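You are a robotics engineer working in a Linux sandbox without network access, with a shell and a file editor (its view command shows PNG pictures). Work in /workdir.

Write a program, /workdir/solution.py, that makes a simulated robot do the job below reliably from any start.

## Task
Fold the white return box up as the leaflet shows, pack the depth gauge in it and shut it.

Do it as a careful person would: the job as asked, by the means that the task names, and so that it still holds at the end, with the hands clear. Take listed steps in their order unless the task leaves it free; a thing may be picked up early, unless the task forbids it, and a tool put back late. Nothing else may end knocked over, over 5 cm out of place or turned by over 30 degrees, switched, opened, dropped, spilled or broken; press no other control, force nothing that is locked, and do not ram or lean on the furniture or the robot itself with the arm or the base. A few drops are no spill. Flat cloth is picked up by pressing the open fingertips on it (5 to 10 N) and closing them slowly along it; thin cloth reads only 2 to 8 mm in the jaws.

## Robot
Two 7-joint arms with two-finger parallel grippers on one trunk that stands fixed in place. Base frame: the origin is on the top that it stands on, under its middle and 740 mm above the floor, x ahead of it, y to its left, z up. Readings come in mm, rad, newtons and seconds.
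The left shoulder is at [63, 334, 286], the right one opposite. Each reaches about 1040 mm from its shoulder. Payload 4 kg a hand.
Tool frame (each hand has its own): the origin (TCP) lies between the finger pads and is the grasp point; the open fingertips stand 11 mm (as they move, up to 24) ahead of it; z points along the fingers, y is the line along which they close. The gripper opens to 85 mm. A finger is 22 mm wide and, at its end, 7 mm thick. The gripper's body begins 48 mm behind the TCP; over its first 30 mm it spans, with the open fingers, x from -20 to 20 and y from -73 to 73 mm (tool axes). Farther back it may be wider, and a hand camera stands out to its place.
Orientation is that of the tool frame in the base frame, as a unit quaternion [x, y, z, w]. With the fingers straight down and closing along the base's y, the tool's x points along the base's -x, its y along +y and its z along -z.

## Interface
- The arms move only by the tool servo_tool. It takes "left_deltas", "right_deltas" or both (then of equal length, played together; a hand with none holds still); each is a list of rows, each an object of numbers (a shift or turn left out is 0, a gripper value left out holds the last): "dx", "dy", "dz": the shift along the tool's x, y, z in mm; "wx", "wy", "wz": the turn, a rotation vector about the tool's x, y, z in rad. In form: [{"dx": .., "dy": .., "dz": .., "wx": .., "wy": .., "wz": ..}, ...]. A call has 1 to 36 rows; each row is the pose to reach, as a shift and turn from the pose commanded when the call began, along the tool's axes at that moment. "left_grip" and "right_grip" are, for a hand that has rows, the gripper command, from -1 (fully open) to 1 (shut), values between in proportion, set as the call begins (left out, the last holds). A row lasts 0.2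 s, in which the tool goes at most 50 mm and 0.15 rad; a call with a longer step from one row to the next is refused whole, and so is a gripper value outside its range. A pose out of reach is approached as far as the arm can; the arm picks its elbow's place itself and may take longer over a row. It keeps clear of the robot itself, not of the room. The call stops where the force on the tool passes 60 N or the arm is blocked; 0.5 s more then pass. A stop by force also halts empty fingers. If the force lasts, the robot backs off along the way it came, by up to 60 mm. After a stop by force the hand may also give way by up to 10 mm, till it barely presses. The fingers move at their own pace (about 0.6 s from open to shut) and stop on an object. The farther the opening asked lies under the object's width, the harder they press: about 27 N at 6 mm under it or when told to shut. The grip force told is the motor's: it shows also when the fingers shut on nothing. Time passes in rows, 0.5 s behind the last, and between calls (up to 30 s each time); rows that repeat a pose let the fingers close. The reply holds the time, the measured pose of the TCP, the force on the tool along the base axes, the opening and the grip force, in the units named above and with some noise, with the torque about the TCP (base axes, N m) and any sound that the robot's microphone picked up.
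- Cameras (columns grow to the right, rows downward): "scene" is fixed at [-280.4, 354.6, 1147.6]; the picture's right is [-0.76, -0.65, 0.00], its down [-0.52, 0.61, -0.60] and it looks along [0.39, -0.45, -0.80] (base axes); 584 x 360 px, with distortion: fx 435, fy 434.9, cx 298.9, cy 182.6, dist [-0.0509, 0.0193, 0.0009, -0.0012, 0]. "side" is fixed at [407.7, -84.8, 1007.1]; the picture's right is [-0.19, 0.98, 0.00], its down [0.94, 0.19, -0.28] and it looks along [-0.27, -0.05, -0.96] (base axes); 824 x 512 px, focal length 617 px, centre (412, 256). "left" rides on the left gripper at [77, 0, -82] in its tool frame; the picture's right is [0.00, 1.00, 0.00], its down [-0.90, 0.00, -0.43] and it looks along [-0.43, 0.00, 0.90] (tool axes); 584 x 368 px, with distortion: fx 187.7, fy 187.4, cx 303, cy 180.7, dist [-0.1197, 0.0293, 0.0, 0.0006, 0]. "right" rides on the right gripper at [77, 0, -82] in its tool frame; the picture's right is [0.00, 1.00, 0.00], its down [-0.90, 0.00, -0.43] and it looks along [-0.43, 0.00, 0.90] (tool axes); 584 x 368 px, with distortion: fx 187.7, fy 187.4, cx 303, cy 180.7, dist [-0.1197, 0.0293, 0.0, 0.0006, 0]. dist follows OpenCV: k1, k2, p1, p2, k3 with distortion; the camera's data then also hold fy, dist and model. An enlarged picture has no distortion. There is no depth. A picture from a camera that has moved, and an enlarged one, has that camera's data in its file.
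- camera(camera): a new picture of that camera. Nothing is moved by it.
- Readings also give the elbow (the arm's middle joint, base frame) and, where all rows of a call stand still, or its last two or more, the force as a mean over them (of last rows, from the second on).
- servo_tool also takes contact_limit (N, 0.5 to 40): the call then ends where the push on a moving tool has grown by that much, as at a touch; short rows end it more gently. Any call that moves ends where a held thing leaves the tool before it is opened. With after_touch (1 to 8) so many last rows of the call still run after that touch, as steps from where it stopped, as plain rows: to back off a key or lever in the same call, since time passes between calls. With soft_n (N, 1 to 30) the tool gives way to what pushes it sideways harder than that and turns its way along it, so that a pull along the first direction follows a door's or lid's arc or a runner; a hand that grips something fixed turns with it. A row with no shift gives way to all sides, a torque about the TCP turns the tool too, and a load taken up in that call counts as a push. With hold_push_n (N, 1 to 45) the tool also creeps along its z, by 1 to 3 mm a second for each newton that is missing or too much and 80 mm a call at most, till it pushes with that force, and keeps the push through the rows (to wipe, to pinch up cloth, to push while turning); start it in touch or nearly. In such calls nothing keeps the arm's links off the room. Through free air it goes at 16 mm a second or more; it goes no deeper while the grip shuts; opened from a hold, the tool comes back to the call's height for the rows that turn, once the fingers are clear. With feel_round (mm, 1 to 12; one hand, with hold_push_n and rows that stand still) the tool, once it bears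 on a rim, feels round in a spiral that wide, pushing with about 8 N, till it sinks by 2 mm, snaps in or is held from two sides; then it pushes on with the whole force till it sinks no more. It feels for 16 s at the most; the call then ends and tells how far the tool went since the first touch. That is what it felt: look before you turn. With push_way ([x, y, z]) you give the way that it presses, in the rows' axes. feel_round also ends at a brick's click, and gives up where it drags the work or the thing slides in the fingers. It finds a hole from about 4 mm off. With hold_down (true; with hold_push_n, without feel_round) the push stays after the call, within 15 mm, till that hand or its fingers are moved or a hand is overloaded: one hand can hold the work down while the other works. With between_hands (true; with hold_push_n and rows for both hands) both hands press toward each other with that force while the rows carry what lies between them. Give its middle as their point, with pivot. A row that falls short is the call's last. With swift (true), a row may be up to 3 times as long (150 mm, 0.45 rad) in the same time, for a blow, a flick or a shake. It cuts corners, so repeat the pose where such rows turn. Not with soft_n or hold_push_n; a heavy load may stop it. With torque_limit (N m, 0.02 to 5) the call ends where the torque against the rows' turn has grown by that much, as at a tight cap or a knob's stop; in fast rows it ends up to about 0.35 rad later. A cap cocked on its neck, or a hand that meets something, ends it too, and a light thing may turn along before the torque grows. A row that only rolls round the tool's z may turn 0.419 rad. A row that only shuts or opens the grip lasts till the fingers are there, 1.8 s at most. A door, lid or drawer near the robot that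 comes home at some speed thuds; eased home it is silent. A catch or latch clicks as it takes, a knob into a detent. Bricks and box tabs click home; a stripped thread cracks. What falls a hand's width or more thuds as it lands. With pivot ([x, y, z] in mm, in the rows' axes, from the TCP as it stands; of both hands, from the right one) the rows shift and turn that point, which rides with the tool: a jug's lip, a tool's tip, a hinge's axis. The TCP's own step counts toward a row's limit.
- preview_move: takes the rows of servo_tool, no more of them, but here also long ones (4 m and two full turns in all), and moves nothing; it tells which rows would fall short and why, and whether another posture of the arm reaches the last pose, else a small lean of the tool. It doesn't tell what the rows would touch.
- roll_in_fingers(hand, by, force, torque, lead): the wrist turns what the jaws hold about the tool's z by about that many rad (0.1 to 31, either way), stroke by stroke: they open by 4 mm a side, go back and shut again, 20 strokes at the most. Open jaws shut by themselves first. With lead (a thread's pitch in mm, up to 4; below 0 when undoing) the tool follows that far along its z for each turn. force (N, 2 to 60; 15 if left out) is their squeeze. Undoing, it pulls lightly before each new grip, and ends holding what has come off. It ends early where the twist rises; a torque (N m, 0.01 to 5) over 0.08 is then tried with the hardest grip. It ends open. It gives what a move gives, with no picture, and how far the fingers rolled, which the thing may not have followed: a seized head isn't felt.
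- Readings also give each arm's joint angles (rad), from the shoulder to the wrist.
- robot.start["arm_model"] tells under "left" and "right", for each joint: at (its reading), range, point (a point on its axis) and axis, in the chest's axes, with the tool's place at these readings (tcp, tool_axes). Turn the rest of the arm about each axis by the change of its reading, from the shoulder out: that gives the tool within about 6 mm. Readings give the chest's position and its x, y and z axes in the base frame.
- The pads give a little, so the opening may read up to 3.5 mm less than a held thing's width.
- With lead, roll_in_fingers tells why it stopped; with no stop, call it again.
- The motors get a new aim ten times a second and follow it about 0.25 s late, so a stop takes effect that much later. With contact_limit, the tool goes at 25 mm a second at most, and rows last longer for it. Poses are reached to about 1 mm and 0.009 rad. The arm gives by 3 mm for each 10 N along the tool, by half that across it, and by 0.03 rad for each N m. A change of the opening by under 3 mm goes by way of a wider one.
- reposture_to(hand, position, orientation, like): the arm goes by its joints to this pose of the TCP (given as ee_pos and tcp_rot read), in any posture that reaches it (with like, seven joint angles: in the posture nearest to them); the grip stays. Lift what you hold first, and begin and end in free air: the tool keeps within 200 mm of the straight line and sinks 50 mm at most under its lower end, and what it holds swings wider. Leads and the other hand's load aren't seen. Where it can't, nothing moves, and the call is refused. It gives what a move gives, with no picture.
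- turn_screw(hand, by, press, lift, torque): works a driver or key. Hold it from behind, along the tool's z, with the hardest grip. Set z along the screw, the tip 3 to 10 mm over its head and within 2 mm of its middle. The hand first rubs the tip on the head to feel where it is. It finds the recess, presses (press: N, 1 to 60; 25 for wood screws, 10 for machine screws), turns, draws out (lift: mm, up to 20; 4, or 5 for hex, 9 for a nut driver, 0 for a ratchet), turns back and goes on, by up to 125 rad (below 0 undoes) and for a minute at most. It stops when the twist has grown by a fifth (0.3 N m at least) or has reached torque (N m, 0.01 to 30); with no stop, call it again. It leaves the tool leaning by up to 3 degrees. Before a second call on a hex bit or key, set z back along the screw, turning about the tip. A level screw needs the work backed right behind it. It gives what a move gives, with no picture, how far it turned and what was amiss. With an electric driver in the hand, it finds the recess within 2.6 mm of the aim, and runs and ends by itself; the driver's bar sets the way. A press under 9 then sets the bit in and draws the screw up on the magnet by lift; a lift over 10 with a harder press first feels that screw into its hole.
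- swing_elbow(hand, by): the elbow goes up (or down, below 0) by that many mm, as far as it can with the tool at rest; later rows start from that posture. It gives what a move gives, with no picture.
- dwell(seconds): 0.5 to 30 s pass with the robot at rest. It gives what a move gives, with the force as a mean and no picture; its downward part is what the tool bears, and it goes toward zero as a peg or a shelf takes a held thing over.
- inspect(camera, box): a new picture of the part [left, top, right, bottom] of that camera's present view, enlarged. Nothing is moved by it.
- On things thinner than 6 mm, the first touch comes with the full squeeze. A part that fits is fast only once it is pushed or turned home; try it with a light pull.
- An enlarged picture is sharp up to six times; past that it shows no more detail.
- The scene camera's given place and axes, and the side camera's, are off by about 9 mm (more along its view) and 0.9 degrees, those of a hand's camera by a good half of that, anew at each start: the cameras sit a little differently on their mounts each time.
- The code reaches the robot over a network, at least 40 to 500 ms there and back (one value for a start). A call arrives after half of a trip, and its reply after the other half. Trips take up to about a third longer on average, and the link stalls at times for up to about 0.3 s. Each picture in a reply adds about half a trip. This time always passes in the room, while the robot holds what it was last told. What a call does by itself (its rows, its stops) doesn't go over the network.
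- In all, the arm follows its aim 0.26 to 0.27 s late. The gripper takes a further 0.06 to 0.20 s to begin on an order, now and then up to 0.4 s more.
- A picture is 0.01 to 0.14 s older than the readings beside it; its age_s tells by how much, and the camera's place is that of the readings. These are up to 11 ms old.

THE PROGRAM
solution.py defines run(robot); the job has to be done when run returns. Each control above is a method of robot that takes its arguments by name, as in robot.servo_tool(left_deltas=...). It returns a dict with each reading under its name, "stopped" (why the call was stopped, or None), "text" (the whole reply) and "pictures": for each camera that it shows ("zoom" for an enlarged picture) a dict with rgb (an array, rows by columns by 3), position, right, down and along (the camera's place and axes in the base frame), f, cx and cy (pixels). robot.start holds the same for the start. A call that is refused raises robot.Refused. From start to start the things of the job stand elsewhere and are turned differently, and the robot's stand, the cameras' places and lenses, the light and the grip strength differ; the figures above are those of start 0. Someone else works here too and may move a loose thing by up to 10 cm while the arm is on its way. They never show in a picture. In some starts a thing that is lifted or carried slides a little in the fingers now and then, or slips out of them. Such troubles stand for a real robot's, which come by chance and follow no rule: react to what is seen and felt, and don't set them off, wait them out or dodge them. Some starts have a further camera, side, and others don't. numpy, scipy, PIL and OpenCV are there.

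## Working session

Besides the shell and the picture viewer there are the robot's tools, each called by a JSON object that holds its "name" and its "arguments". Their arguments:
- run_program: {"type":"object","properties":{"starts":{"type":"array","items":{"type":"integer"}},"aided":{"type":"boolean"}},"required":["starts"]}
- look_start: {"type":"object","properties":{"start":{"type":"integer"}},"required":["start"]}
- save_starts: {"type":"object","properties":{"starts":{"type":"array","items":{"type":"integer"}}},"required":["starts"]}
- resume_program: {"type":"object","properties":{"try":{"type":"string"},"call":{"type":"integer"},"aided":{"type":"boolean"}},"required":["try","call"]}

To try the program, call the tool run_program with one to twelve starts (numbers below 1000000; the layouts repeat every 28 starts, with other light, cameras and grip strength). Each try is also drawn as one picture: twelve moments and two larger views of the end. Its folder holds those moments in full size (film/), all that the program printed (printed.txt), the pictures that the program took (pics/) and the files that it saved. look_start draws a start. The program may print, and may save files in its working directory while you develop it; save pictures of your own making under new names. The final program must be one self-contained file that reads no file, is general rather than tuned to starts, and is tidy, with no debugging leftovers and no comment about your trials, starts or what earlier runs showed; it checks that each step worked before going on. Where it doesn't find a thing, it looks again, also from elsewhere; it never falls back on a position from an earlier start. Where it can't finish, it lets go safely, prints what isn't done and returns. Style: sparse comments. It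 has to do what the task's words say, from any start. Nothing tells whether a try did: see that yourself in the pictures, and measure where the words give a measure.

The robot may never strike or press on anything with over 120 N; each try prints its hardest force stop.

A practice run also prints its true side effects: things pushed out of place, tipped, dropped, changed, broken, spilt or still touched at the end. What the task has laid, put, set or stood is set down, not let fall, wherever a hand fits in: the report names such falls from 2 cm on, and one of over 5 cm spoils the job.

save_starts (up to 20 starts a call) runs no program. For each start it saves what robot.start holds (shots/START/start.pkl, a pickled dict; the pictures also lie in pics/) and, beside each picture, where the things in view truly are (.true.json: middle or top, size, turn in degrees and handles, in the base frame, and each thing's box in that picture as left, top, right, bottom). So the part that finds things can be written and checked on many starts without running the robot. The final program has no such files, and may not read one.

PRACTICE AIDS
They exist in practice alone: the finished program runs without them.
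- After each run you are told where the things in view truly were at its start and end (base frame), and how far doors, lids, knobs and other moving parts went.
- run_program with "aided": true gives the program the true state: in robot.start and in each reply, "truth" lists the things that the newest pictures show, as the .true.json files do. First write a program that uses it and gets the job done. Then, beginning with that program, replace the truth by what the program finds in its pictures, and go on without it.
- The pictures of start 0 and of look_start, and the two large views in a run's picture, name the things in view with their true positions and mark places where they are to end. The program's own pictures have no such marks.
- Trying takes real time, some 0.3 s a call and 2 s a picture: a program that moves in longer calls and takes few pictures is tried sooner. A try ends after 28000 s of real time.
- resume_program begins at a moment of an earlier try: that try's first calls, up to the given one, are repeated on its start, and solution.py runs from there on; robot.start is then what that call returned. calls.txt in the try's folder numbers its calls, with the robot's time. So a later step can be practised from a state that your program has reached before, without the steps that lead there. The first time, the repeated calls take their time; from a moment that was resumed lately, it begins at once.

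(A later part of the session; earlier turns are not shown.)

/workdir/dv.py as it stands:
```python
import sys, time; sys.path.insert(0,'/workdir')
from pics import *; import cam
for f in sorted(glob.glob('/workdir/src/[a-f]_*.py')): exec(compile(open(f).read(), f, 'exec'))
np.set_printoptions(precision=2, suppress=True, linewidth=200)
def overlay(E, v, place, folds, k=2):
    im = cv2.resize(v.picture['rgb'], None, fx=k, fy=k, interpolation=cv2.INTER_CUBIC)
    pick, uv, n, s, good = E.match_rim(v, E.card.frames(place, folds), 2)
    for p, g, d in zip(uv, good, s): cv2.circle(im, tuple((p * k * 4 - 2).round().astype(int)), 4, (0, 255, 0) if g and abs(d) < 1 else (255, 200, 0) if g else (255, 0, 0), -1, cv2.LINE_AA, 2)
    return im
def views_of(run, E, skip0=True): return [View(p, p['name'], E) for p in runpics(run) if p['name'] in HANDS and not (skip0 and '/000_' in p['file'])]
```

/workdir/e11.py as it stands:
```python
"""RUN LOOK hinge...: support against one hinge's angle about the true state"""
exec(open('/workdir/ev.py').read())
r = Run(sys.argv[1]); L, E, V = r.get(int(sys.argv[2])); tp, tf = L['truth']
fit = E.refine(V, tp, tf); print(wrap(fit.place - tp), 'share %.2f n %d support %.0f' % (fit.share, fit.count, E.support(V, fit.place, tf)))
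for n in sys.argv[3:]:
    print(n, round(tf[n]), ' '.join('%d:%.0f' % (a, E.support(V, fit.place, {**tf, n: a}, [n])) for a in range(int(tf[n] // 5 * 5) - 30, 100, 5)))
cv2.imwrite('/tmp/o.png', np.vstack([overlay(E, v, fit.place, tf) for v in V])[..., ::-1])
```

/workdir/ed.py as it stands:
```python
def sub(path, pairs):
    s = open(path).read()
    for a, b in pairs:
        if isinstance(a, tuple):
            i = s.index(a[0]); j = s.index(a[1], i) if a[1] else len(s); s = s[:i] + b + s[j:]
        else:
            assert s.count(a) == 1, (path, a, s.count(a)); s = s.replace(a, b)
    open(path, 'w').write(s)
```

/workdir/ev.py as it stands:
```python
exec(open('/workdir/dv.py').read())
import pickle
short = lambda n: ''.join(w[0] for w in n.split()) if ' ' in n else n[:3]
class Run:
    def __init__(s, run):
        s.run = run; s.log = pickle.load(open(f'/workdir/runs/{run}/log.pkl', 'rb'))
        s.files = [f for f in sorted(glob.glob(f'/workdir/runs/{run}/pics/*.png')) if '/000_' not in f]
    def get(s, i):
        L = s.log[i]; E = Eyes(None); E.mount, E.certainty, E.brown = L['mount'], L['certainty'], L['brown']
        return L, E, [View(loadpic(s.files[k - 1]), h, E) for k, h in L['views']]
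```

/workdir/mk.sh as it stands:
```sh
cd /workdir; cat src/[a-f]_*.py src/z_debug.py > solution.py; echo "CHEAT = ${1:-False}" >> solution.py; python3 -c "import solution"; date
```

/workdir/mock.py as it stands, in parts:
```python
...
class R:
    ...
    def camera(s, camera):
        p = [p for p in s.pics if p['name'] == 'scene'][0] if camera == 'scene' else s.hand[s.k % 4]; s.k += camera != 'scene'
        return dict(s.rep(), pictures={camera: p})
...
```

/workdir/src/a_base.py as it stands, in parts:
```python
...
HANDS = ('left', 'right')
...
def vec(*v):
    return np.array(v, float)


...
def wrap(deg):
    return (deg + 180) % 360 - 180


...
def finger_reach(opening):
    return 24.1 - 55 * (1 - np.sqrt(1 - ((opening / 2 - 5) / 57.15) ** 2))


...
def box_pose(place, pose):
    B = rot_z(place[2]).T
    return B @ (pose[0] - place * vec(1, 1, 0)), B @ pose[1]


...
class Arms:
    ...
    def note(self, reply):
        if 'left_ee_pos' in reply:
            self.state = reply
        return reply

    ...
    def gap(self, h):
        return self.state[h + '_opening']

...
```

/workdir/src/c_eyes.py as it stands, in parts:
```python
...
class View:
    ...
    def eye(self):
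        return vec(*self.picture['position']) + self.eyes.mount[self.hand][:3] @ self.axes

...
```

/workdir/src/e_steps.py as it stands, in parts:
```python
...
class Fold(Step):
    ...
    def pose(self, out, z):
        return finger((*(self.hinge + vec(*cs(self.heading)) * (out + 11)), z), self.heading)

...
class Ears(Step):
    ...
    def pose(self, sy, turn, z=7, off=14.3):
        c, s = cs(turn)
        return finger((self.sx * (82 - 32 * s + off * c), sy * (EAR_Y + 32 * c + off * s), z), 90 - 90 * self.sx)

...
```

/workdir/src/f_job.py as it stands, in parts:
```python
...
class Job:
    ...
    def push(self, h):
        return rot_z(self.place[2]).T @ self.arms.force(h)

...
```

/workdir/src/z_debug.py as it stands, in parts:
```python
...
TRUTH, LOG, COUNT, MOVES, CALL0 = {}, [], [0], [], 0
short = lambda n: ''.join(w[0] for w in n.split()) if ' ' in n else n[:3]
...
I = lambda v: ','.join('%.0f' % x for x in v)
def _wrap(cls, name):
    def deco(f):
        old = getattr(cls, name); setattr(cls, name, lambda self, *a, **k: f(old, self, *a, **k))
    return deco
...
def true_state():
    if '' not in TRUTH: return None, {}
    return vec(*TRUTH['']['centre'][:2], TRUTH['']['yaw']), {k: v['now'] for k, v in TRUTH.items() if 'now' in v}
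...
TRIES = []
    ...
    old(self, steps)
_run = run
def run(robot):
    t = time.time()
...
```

```bash
cd /workdir; cat src/c_eyes.py; cat x_probe.py
```

```text
# ---------------------------------------------------------------- seeing

class View:
    """One picture of a hand's camera, in colour measures that shadows hardly change."""

    def __init__(self, picture, hand, eyes):
        self.picture, self.hand, self.eyes = picture, hand, eyes
        self.axes = vec(picture['right'], picture['down'], picture['along'])
        rgb = picture['rgb'].astype('f4')
        soft = cv2.GaussianBlur(rgb, (0, 0), 0.8)
        logs = np.log(soft + 3)
        hue = logs[..., 0] - logs[..., 2]
        if hand not in eyes.brown:
            lit = hue[soft.max(2) > 45]
            eyes.brown[hand] = np.median(lit[lit > np.percentile(lit, 96) - 0.12])
        brown = eyes.brown[hand]
        self.hue = hue - brown
        self.light = soft.mean(2)
        self.green = logs[..., 1] - (logs[..., 0] + logs[..., 2]) / 2
        self.pale = (rgb[..., 1] + rgb[..., 2]) / 2 - rgb[..., 0] * (np.exp(-brown) + np.exp(0.06 - brown / 2)) / 2
        self.wood = np.clip((self.hue + 0.3) / 0.1, 0, 1) * (abs(self.green - 0.06) < 0.16)
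        self.bare = self.wood * (self.hue > -0.12) * (self.light > 45)
        self.white = np.clip((-0.28 - self.hue) / 0.1, 0, 1) * np.clip((self.light - 40) / 25, 0, 1)

    def eye(self):
        return vec(*self.picture['position']) + self.eyes.mount[self.hand][:3] @ self.axes

    def project(self, points, mount=None):
        c, m = self.picture, self.eyes.mount[self.hand] if mount is None else mount
        q = ((points - vec(*c['position'])) @ self.axes.T - m[:3]) @ rot(np.radians(m[3:]))
        z = np.maximum(q[..., 2], 1e-3)
        x, y = q[..., 0] / z, q[..., 1] / z
        r2 = np.minimum(x * x + y * y, 6)
        k1, k2, p1, p2, k3 = c.get('dist', [0] * 5)
        k = 1 + k1 * r2 + k2 * r2 ** 2 + k3 * r2 ** 3
        uv = np.stack([c['f'] * (x * k + 2 * p1 * x * y + p2 * (r2 + 2 * x * x)) + c['cx'],
                       c.get('fy', c['f']) * (y * k + 2 * p2 * x * y + p1 * (r2 + 2 * y * y)) + c['cy']], -1)
        return np.where((r2 < 6)[..., None], uv, -1e3)

    def read(self, layer, uv):
        uv = (uv - 0.5).astype('f4')
        return cv2.remap(layer.astype('f4', copy=False), uv[..., 0], uv[..., 1], cv2.INTER_LINEAR)

    def plan(self, layer, grid):
        return self.read(layer, self.project(grid))


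def ground(centre, half, cell, z=0.0):
    x, y = (centre[k] + np.arange(-half[k], half[k] + 1e-6, cell) for k in (0, 1))
    return np.stack(np.broadcast_arrays(x[:, None], y[None, :], z), -1)


def blend(folds, usual, share):
    return {**folds, **{n: min(SQUARE, share * a + (1 - share) * folds.get(n, 0)) for n, a in usual.items()}}


def best_match(layers, patterns, grid, turns):
    """Slide and turn the patterns over the layers; gives (score, x, y, turn) of the best fit."""
    best, mid = (-np.inf,), (len(patterns[0]) - 1) // 2
    layers = [cv2.copyMakeBorder(a.astype('f4'), mid, mid, mid, mid, cv2.BORDER_CONSTANT) for a in layers]
    for turn in turns:
        M = cv2.getRotationMatrix2D((mid, mid), float(turn), 1)
        score = sum(cv2.matchTemplate(a, cv2.warpAffine(p.astype('f4'), M, p.shape), cv2.TM_CCORR)
                    for a, p in zip(layers, patterns))
        at = np.unravel_index(score.argmax(), score.shape)
        best = max(best, (float(score[at]), *grid[at][:2], float(turn)))
    return best


def rim_pattern(mask, width):
    """Weights that sum to one just inside the mask, and to minus one just outside."""
    inside = mask & (ndimage.distance_transform_edt(mask) <= width)
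    outside = ~mask & (ndimage.distance_transform_edt(~mask) <= width)
    return inside / max(inside.sum(), 1) - outside / max(outside.sum(), 1)


class Eyes:
    def __init__(self, arms):
        self.arms, self.card, self.brown = arms, Card(), {}
        self.mount = {h: np.zeros(6) for h in (*HANDS, 'scene')}
        self.certainty = np.diag(np.tile(vec(4, 4, 5, .5, .5, .5), 2) ** -2)

    def look(self, h):
        return View(self.arms.note(self.arms.robot.camera(camera=h))['pictures'][h], h, self)

    def search(self, views, place, folds, half, turns, cell=4):
        """The box's rough place, within half of the given one; gives its score too."""
        frames = self.card.frames(place, folds)
        patch, grid = ground(place, (280, 280), cell), ground(place, (half + 280, half + 280), cell)
        layers = [v.plan(v.white - v.wood, grid) / 2 / len(views) for v in views]
        patterns = [rim_pattern(np.isfinite(self.card.cast(frames, v.eye(), patch)[0]), 14 / cell) for v in views]
        if not any(folds.values()):
            layers, patterns = [np.clip(sum(layers) * len(views), -.5, .5)], patterns[:1]
        score, x, y, turn = best_match(layers, patterns, grid, turns)
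        return vec(x, y, wrap(place[2] + turn)), score

    def home_in(self, views, place, folds, half, turns):
        """Tall parts seem to shift farther than they do, so a long way is gone in steps."""
        for _ in range(4):
            way = self.search(views, place, folds, half, turns)[0] - place
            if norm(way[:2]) < 10:
                return place + way
            place, half, turns = place + way * (.7, .7, 1), 30 + 0.5 * norm(way[:2]), range(-12, 13, 3)
        return place

    def colours(self, views, place, folds):
        """How many pixels within the card's outline show the table, and how many show white."""
        points = self.card.rim_points(self.card.frames(place, folds), slice(None))[0]
        counts = vec(0, 1)
        for v in views:
            uv, mask = v.project(points), np.zeros(v.hue.shape, 'u1')
            for i in range(len(self.card.names)):
                corners = uv[(self.card.owner == i) & (uv[:, 0] > -1e3)]
                if len(corners) > 4:
                    cv2.fillPoly(mask, [corners[::2].astype('i4')], 1)
            mask = cv2.erode(mask, np.ones((3, 3))) > 0
            counts += v.bare[mask].sum(), v.white[mask].sum()
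        return counts

    def bare(self, views, place, folds):
        table, white = self.colours(views, place, folds)
        return table / (table + white)

    def support(self, views, place, folds, hinges=('floor',)):
        """How well the pictures bear out the panels that hang on these hinges."""
        frames = self.card.frames(place, folds)
        among = np.isin(self.card.owner, sum(map(self.card.hanging_on, hinges), []))
        edges = [self.match_rim(v, frames, 3, among)[3:] for v in views]
        return (sum(2 * np.sum(good * (1 - abs(shift) / 5)) - 0.15 * len(good) for shift, good in edges)
                + self.colours(views, place, folds) @ vec(-1, 0.3) / 40)

    def measure(self, views, place, folds, usual):
        """The folds, with those hinges found anew whose usual angles are given."""
        def best(options, hinges):
            return max(options, key=lambda f: self.support(views, place, f, hinges) - sum(abs(f[n] - usual[n]) for n in hinges) / 8)

        folds = best([blend(folds, usual, t) for t in np.arange(0, 1.25, 0.1)], usual)
        for name, a in usual.items():
            folds = best([{**folds, name: b} for b in np.r_[folds[name], min(-5, a - 15):min(SQUARE, a + 26):5]], [name])
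        return folds

    def locate(self, views, place, folds, usual, half, turns):
        """The best fit near the place; the hinges in usual may have been bent since, most likely to those angles."""
        def fitted(p, f):
            loose = {name: 5 for name in (*usual, 'back', 'lid', 'left side', 'right side') if abs(f.get(name, 0)) > 5}
            fit = self.refine(views, p, f, loose)
            return self.support(views, fit.place, fit.folds) - sum(abs(fit.folds.get(n, 0) - usual[n]) for n in usual) / 8, fit

        fits, best = [], lambda options: max(options, key=lambda option: option[0])[1]
        for share in (1, 0, .25, .55) if usual else (0,):
            guess = blend(folds, usual, share)
            found = self.home_in(views, place, guess, half, turns)
            new = [fitted(p, guess) for p in [place, found][:1 + (norm(wrap(found - place)) > 5)]]
            if usual:
                new.append(fitted(best(new).place, self.measure(views, best(new).place, folds, usual)))
            fits += new
            if best(fits).share > 0.5:
                break
        return best(fits)

    def match_rim(self, view, frames, span, among=True):
        """For the rim points in view: their indices, pixels, normals, and the shift to the edge seen there."""
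        card, eye = self.card, view.eye()
        points, ways = card.rim_points(frames, slice(None))
        across = unit(np.cross(ways, points - eye))
        uv = view.project(points)
        normal = unit(view.project(points + ways * .5) - uv)[:, ::-1] * vec(1, -1)
        rate = np.sum((view.project(points + across * .1) - uv) * normal, 1) * 10
        size = vec(*view.pale.shape[::-1])
        pick = np.flatnonzero(((uv > 8) & (uv < size - 8)).all(1) & (abs(rate) > 0.1) & among)
        fan = lambda pixels: points[pick, None] + (across[pick] / rate[pick, None])[:, None] * pixels[:, None]
        depth, white = card.cast(frames, eye, fan(vec(-.2, .2)))
        pick = pick[(white[:, 0] != white[:, 1]) & (depth.min(1) > 0.985)]
        if not len(pick):
            return pick, uv[pick], normal[pick], np.zeros(0), np.zeros(0, bool)
        fine = card.cast(frames, eye, fan(np.arange(-6.125, 6.2, .25)))[1]
        model = ndimage.gaussian_filter1d((fine[:, 1:] + fine[:, :-1]) / 2, 3.2, axis=1)[:, 8:-8:2]
        model -= model.mean(1, keepdims=True)
        power = np.maximum(np.sum(model ** 2, 1), 1e-6)[:, None]
        lines = uv[pick, None] + normal[pick, None] * np.arange(-4 - span, 4.1 + span, .5)[:, None]
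        pale, hue = (np.lib.stride_tricks.sliding_window_view(view.read(a, lines), 17, 1) for a in (view.pale, view.hue))
        gain = np.einsum('nsk,nk->ns', pale, model) / power
        likeness = gain * np.sqrt(power / (17 * pale.var(2) + 17 * 2 ** 2))
        likeness[(np.einsum('nsk,nk->ns', hue, model) / power > -0.22) | (gain < 10)] = 0
        rows, k = np.arange(len(pick)), np.clip(likeness.argmax(1), 1, likeness.shape[1] - 2)
        a, b, c = (likeness[rows, k + d] for d in (-1, 0, 1))
        shift = (k + np.clip((a - c) / np.minimum(2 * (a - 2 * b + c), -1e-6), -.5, .5)) / 2 - span
        return pick, uv[pick], normal[pick], shift, (b > 0.85) & (b >= a) & (b >= c) & (np.minimum(a, c) > 0)

    def refine(self, views, place, folds, loose=None, learn=False):
        """Fit the box's place, the loose hinges {name: spread} and the cameras' mounts to the edges seen."""
        loose, card, before = loose or {}, self.card, dict(self.mount)
        x0 = np.r_[self.mount['left'], self.mount['right'], place, [folds.get(n, 0) for n in loose]]
        prior = np.diag(np.r_[np.zeros(12), vec(30, 30, 10, *loose.values()) ** -2])
        prior[:12, :12] = self.certainty
        frames_of = lambda x: card.frames(x[12:15], {**folds, **dict(zip(loose, x[15:]))})
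        mount_of = lambda x, v: x[:6] if v.hand == 'left' else x[6:12]
        x = x0.copy()
        for span in (8, 5, 3, 2, 2):
            self.mount = dict(before, left=x[:6], right=x[6:12])
            found = [self.match_rim(v, frames_of(x), span) for v in views]
            trials = [x] + list(x + 0.01 * np.eye(len(x)))
            frames = [frames_of(y) if k == 0 or k > 12 else None for k, y in enumerate(trials)]
            J, r = [], []
            for v, (pick, _, normal, shift, good) in zip(views, found):
                along = np.array([np.sum(v.project(card.rim_points(f or frames[0], pick[good])[0], mount_of(y, v)) * normal[good], 1)
                                  for y, f in zip(trials, frames)])
                J.append((along[1:] - along[0]).T / 0.01)
                r.append(shift[good])
            J, r, dx = np.concatenate(J), np.concatenate(r), np.zeros(len(x))
            for width in span * vec(1, .6, .4, .25):
                w = 1 / (1 + ((r - J @ dx) / width) ** 2) ** 2
                information = J.T * w @ J + prior
                dx = np.linalg.solve(information, J.T * w @ r + prior @ (x0 - x))
            x = x + dx
            x[15:] = np.minimum(x[15:], SQUARE)
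        close = np.sum(abs(r - J @ dx) < 1)
        fit = Fit(x[12:15], {**folds, **dict(zip(loose, x[15:]))}, close / max(1, sum(len(f[0]) for f in found)), close,
                  np.sqrt(np.diag(np.linalg.inv(information)))[12:])
        self.mount = before
        if learn and fit.share > 0.3:
            self.mount = dict(before, left=x[:6], right=x[6:12])
            self.certainty = np.linalg.inv(np.linalg.inv(information)[:12, :12])
        return fit


class Fit:
    def __init__(self, place, folds, share, count, spread):
        self.place, self.folds, self.share, self.count, self.spread = place, folds, share, count, spread


def find_gauge(views, centre, half, cell, turns):
    """Match the gauge's top (dark frame, pale display, green button); gives its place and a score."""
    x, y, _ = np.moveaxis(ground((0, 0), (66, 66), cell), -1, 0)
    mean = lambda mask: mask / mask.sum()
    body, button = (abs(x) < 46) & (abs(y) < 26), (abs(x - 31) < 11) & (abs(y + 10) < 7)
    display = (abs(x + 10) < 26) & (abs(y) < 17)
    frame = body & ~display & (x < 18)
    patterns = [(mean(display) - mean(frame)) / 3, 2 * (mean(button) - mean(frame)), -rim_pattern(body, 10 / cell) / 3]
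    grid = ground(centre, (half, half), cell, GAUGE[2])
    found = []
    for v in views:
        layers = np.log(np.clip(v.light, 25, None)), np.clip(v.green, 0.1, 0.4), v.wood
        seen = v.plan(np.ones_like(v.wood), grid) > 0.99
        found.append(best_match([seen * v.plan(a - a.mean(), grid) for a in layers], patterns, grid, turns))
    score, *place = max(found)
    return vec(*place), score


class Table:
    """The table's top as a rectangle, with the things on it that are not part of the job."""
    CELL, HALF, TALL = 10, 1100, 280

    def __init__(self, views, covered, feet):
        grid = ground((0, 0), (self.HALF, self.HALF), self.CELL)
        xy = grid[..., :2]
        free = np.max([v.plan(v.wood, grid) for v in views], 0) > 0.5
        known = norm(xy[..., None, :] - feet).min(-1) < FOOT + 15
        known[self.cells(covered)] = True
        free |= ndimage.binary_dilation(known, iterations=2)
        parts, _ = ndimage.label(ndimage.binary_opening(free, iterations=3))
        top = xy[parts == np.bincount(parts[parts > 0]).argmax()]
        top = top + np.random.default_rng(0).uniform(-.5, .5, top.shape) * self.CELL
        bins = np.arange(-1.5 * self.HALF, 1.5 * self.HALF, self.CELL)
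        counts = lambda turn: np.array([np.histogram(a, bins)[0] for a in (top @ rot_z(turn)[:2, :2]).T])
        turn = max(np.arange(0, 90, 0.5), key=lambda t: np.sum((counts(t)[:, 2:] - counts(t)[:, :-2]) ** 2.0))
        low, high = np.array([bins[np.flatnonzero(c > 0.2 * c.max())[[0, -1]] + (0, 1)] for c in counts(turn)]).T
        axes = rot_z(turn)[:2, :2].T
        self.normals, self.limits = np.r_[-axes, axes], np.r_[-low, high]
        inside = self.limits - xy @ self.normals.T
        things = ndimage.binary_opening((inside.min(-1) > 0) & ~free, np.ones((5, 5)))
        distance, nearest = ndimage.distance_transform_edt(~things, return_indices=True)
        self.distance = (distance - 0.5) * self.CELL
        # A wall may stand close behind the side that the things are on.
        long_sides = np.tile(high - low == min(high - low), 2)
        crowd = np.sum(inside[things & (norm(xy - vec(200, 0)) < 700)] < 250, 0)
        rear = np.argmax(crowd * long_sides)
        self.overhang = np.where(np.arange(4) == rear, 50, np.where(long_sides, 600, 100))
        # The leaflet leans back from its front edge.
        parts, count = ndimage.label(things)
        fronts = np.r_[0, ndimage.maximum(inside[..., rear], parts, np.arange(count) + 1)]
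        self.depth = fronts[parts[tuple(nearest)]] - inside[..., rear] + 15

    def cells(self, points):
        index = np.round((points[..., :2] + self.HALF) / self.CELL).astype(int).clip(0, 2 * self.HALF // self.CELL)
        return index[..., 0], index[..., 1]

    def inside(self, points):
        return (self.limits - points[..., :2] @ self.normals.T).min(-1)

    def clearance(self, points):
        cells, z = self.cells(points), points[..., 2]
        beside = np.maximum(self.distance[cells], np.maximum(z - self.TALL, 0.42 * z - 0.91 * self.depth[cells]))
        return np.minimum(beside, (self.limits + self.overhang - points[..., :2] @ self.normals.T).min(-1))
ERR = vec(0.8, 1.6, 0.6)
PROBE = True
@_wrap(Job, 'glance')
def _(old, self):
    old(self); tp, tf = true_state(); self.place = tp + ERR; ORIGIN[0] = tp
ORIGIN = [None]
@_wrap(Job, 'go')
def _(old, self, h, *a, **k):
    old(self, h, *a, **k)
    if ORIGIN[0] is None or traceback.extract_stack()[-3].name not in ('act', 'tuck'): return
    st = self.arms.state; out = []
    for g in HANDS:
        p, R = box_pose(ORIGIN[0], self.arms.pose(g)); out.append('%s %s F %s' % (g[0], I(p + R[:, 2] * finger_reach(self.arms.gap(g))), I(self.push(g))))
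    if PROBE: self.eyes.look(OTHER[h] if self.arms.gap(h) < 50 else h)
    tp, tf = true_state()
    print(' ', *out, '|', I(box_pose(ORIGIN[0], (tp * vec(1, 1, 0), np.eye(3)))[0][:2]), I([wrap(tp[2] - ORIGIN[0][2])]), *['%s %.0f' % (short(n), tf[n]) for n in ('back', 'lid', 'flap', 'left wing', 'right wing', 'left side', 'right side')])
@_wrap(Job, 'prepare')
def _(old, self, steps):
    if TRIES.count(steps[0].name) > 0: raise GiveUp('one try')
    ORIGIN[0] = None; return old(self, steps)
_sv = Job.survey
def _sv2(self):
    ST['folds'] = {k: min(v, 90) for k, v in ST['folds'].items()}; _sv(self)
Job.survey = _sv2
```

```bash
cd /workdir; python3 - <<'E'
from ed import sub
sub('src/z_debug.py', [("_run = run\n", '''ORIGIN = [None]
@_wrap(Job, 'go')
def _(old, self, h, *a, **k):
    try: old(self, h, *a, **k)
    finally:
        if TRUTH and TRIES and TRIES[-1] in ('wings', 'flap and lid') and traceback.extract_stack()[-3].name in ('act', 'tuck'):
            self.arms.note(self.robot.camera(camera='scene')); COUNT[0] += 1
            tp, tf = true_state(); out = []
            for g in HANDS:
                p, R = box_pose(tp, self.arms.pose(g)); out.append('%s %s F %s' % (g[0], I(p + R[:, 2] * finger_reach(self.arms.gap(g))), I(self.push(g))))
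            print(TRIES[-1][:5], len(TRIES), 'p%d' % COUNT[0], *out, '|', I(box_pose(self.place, (tp * vec(1, 1, 0), np.eye(3)))[0][:2]), I([wrap(tp[2] - self.place[2])]), *['%s %.0f' % (short(n), tf[n]) for n in ('back', 'lid', 'flap', 'left wing', 'right wing', 'left side', 'right side')], file=open('probe.txt', 'a'))
_run = run
''')])
E
bash mk.sh; grep -n "index" e10.py e11.py ev.py | head
```

```text
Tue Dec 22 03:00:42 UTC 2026
```

```bash
cd /workdir; cat ev.py | head -40; ls runs/060_start24/pics | head -8; ls runs/060_start24/pics | wc -l
```

```text
exec(open('/workdir/dv.py').read())
import pickle
short = lambda n: ''.join(w[0] for w in n.split()) if ' ' in n else n[:3]
class Run:
    def __init__(s, run):
        s.run = run; s.log = pickle.load(open(f'/workdir/runs/{run}/log.pkl', 'rb'))
        s.files = [f for f in sorted(glob.glob(f'/workdir/runs/{run}/pics/*.png')) if '/000_' not in f]
    def get(s, i):
        L = s.log[i]; E = Eyes(None); E.mount, E.certainty, E.brown = L['mount'], L['certainty'], L['brown']
        return L, E, [View(loadpic(s.files[k - 1]), h, E) for k, h in L['views']]
000_left.json
000_left.png
000_right.json
000_right.png
000_scene.json
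000_scene.png
000_side.json
000_side.png
298
```

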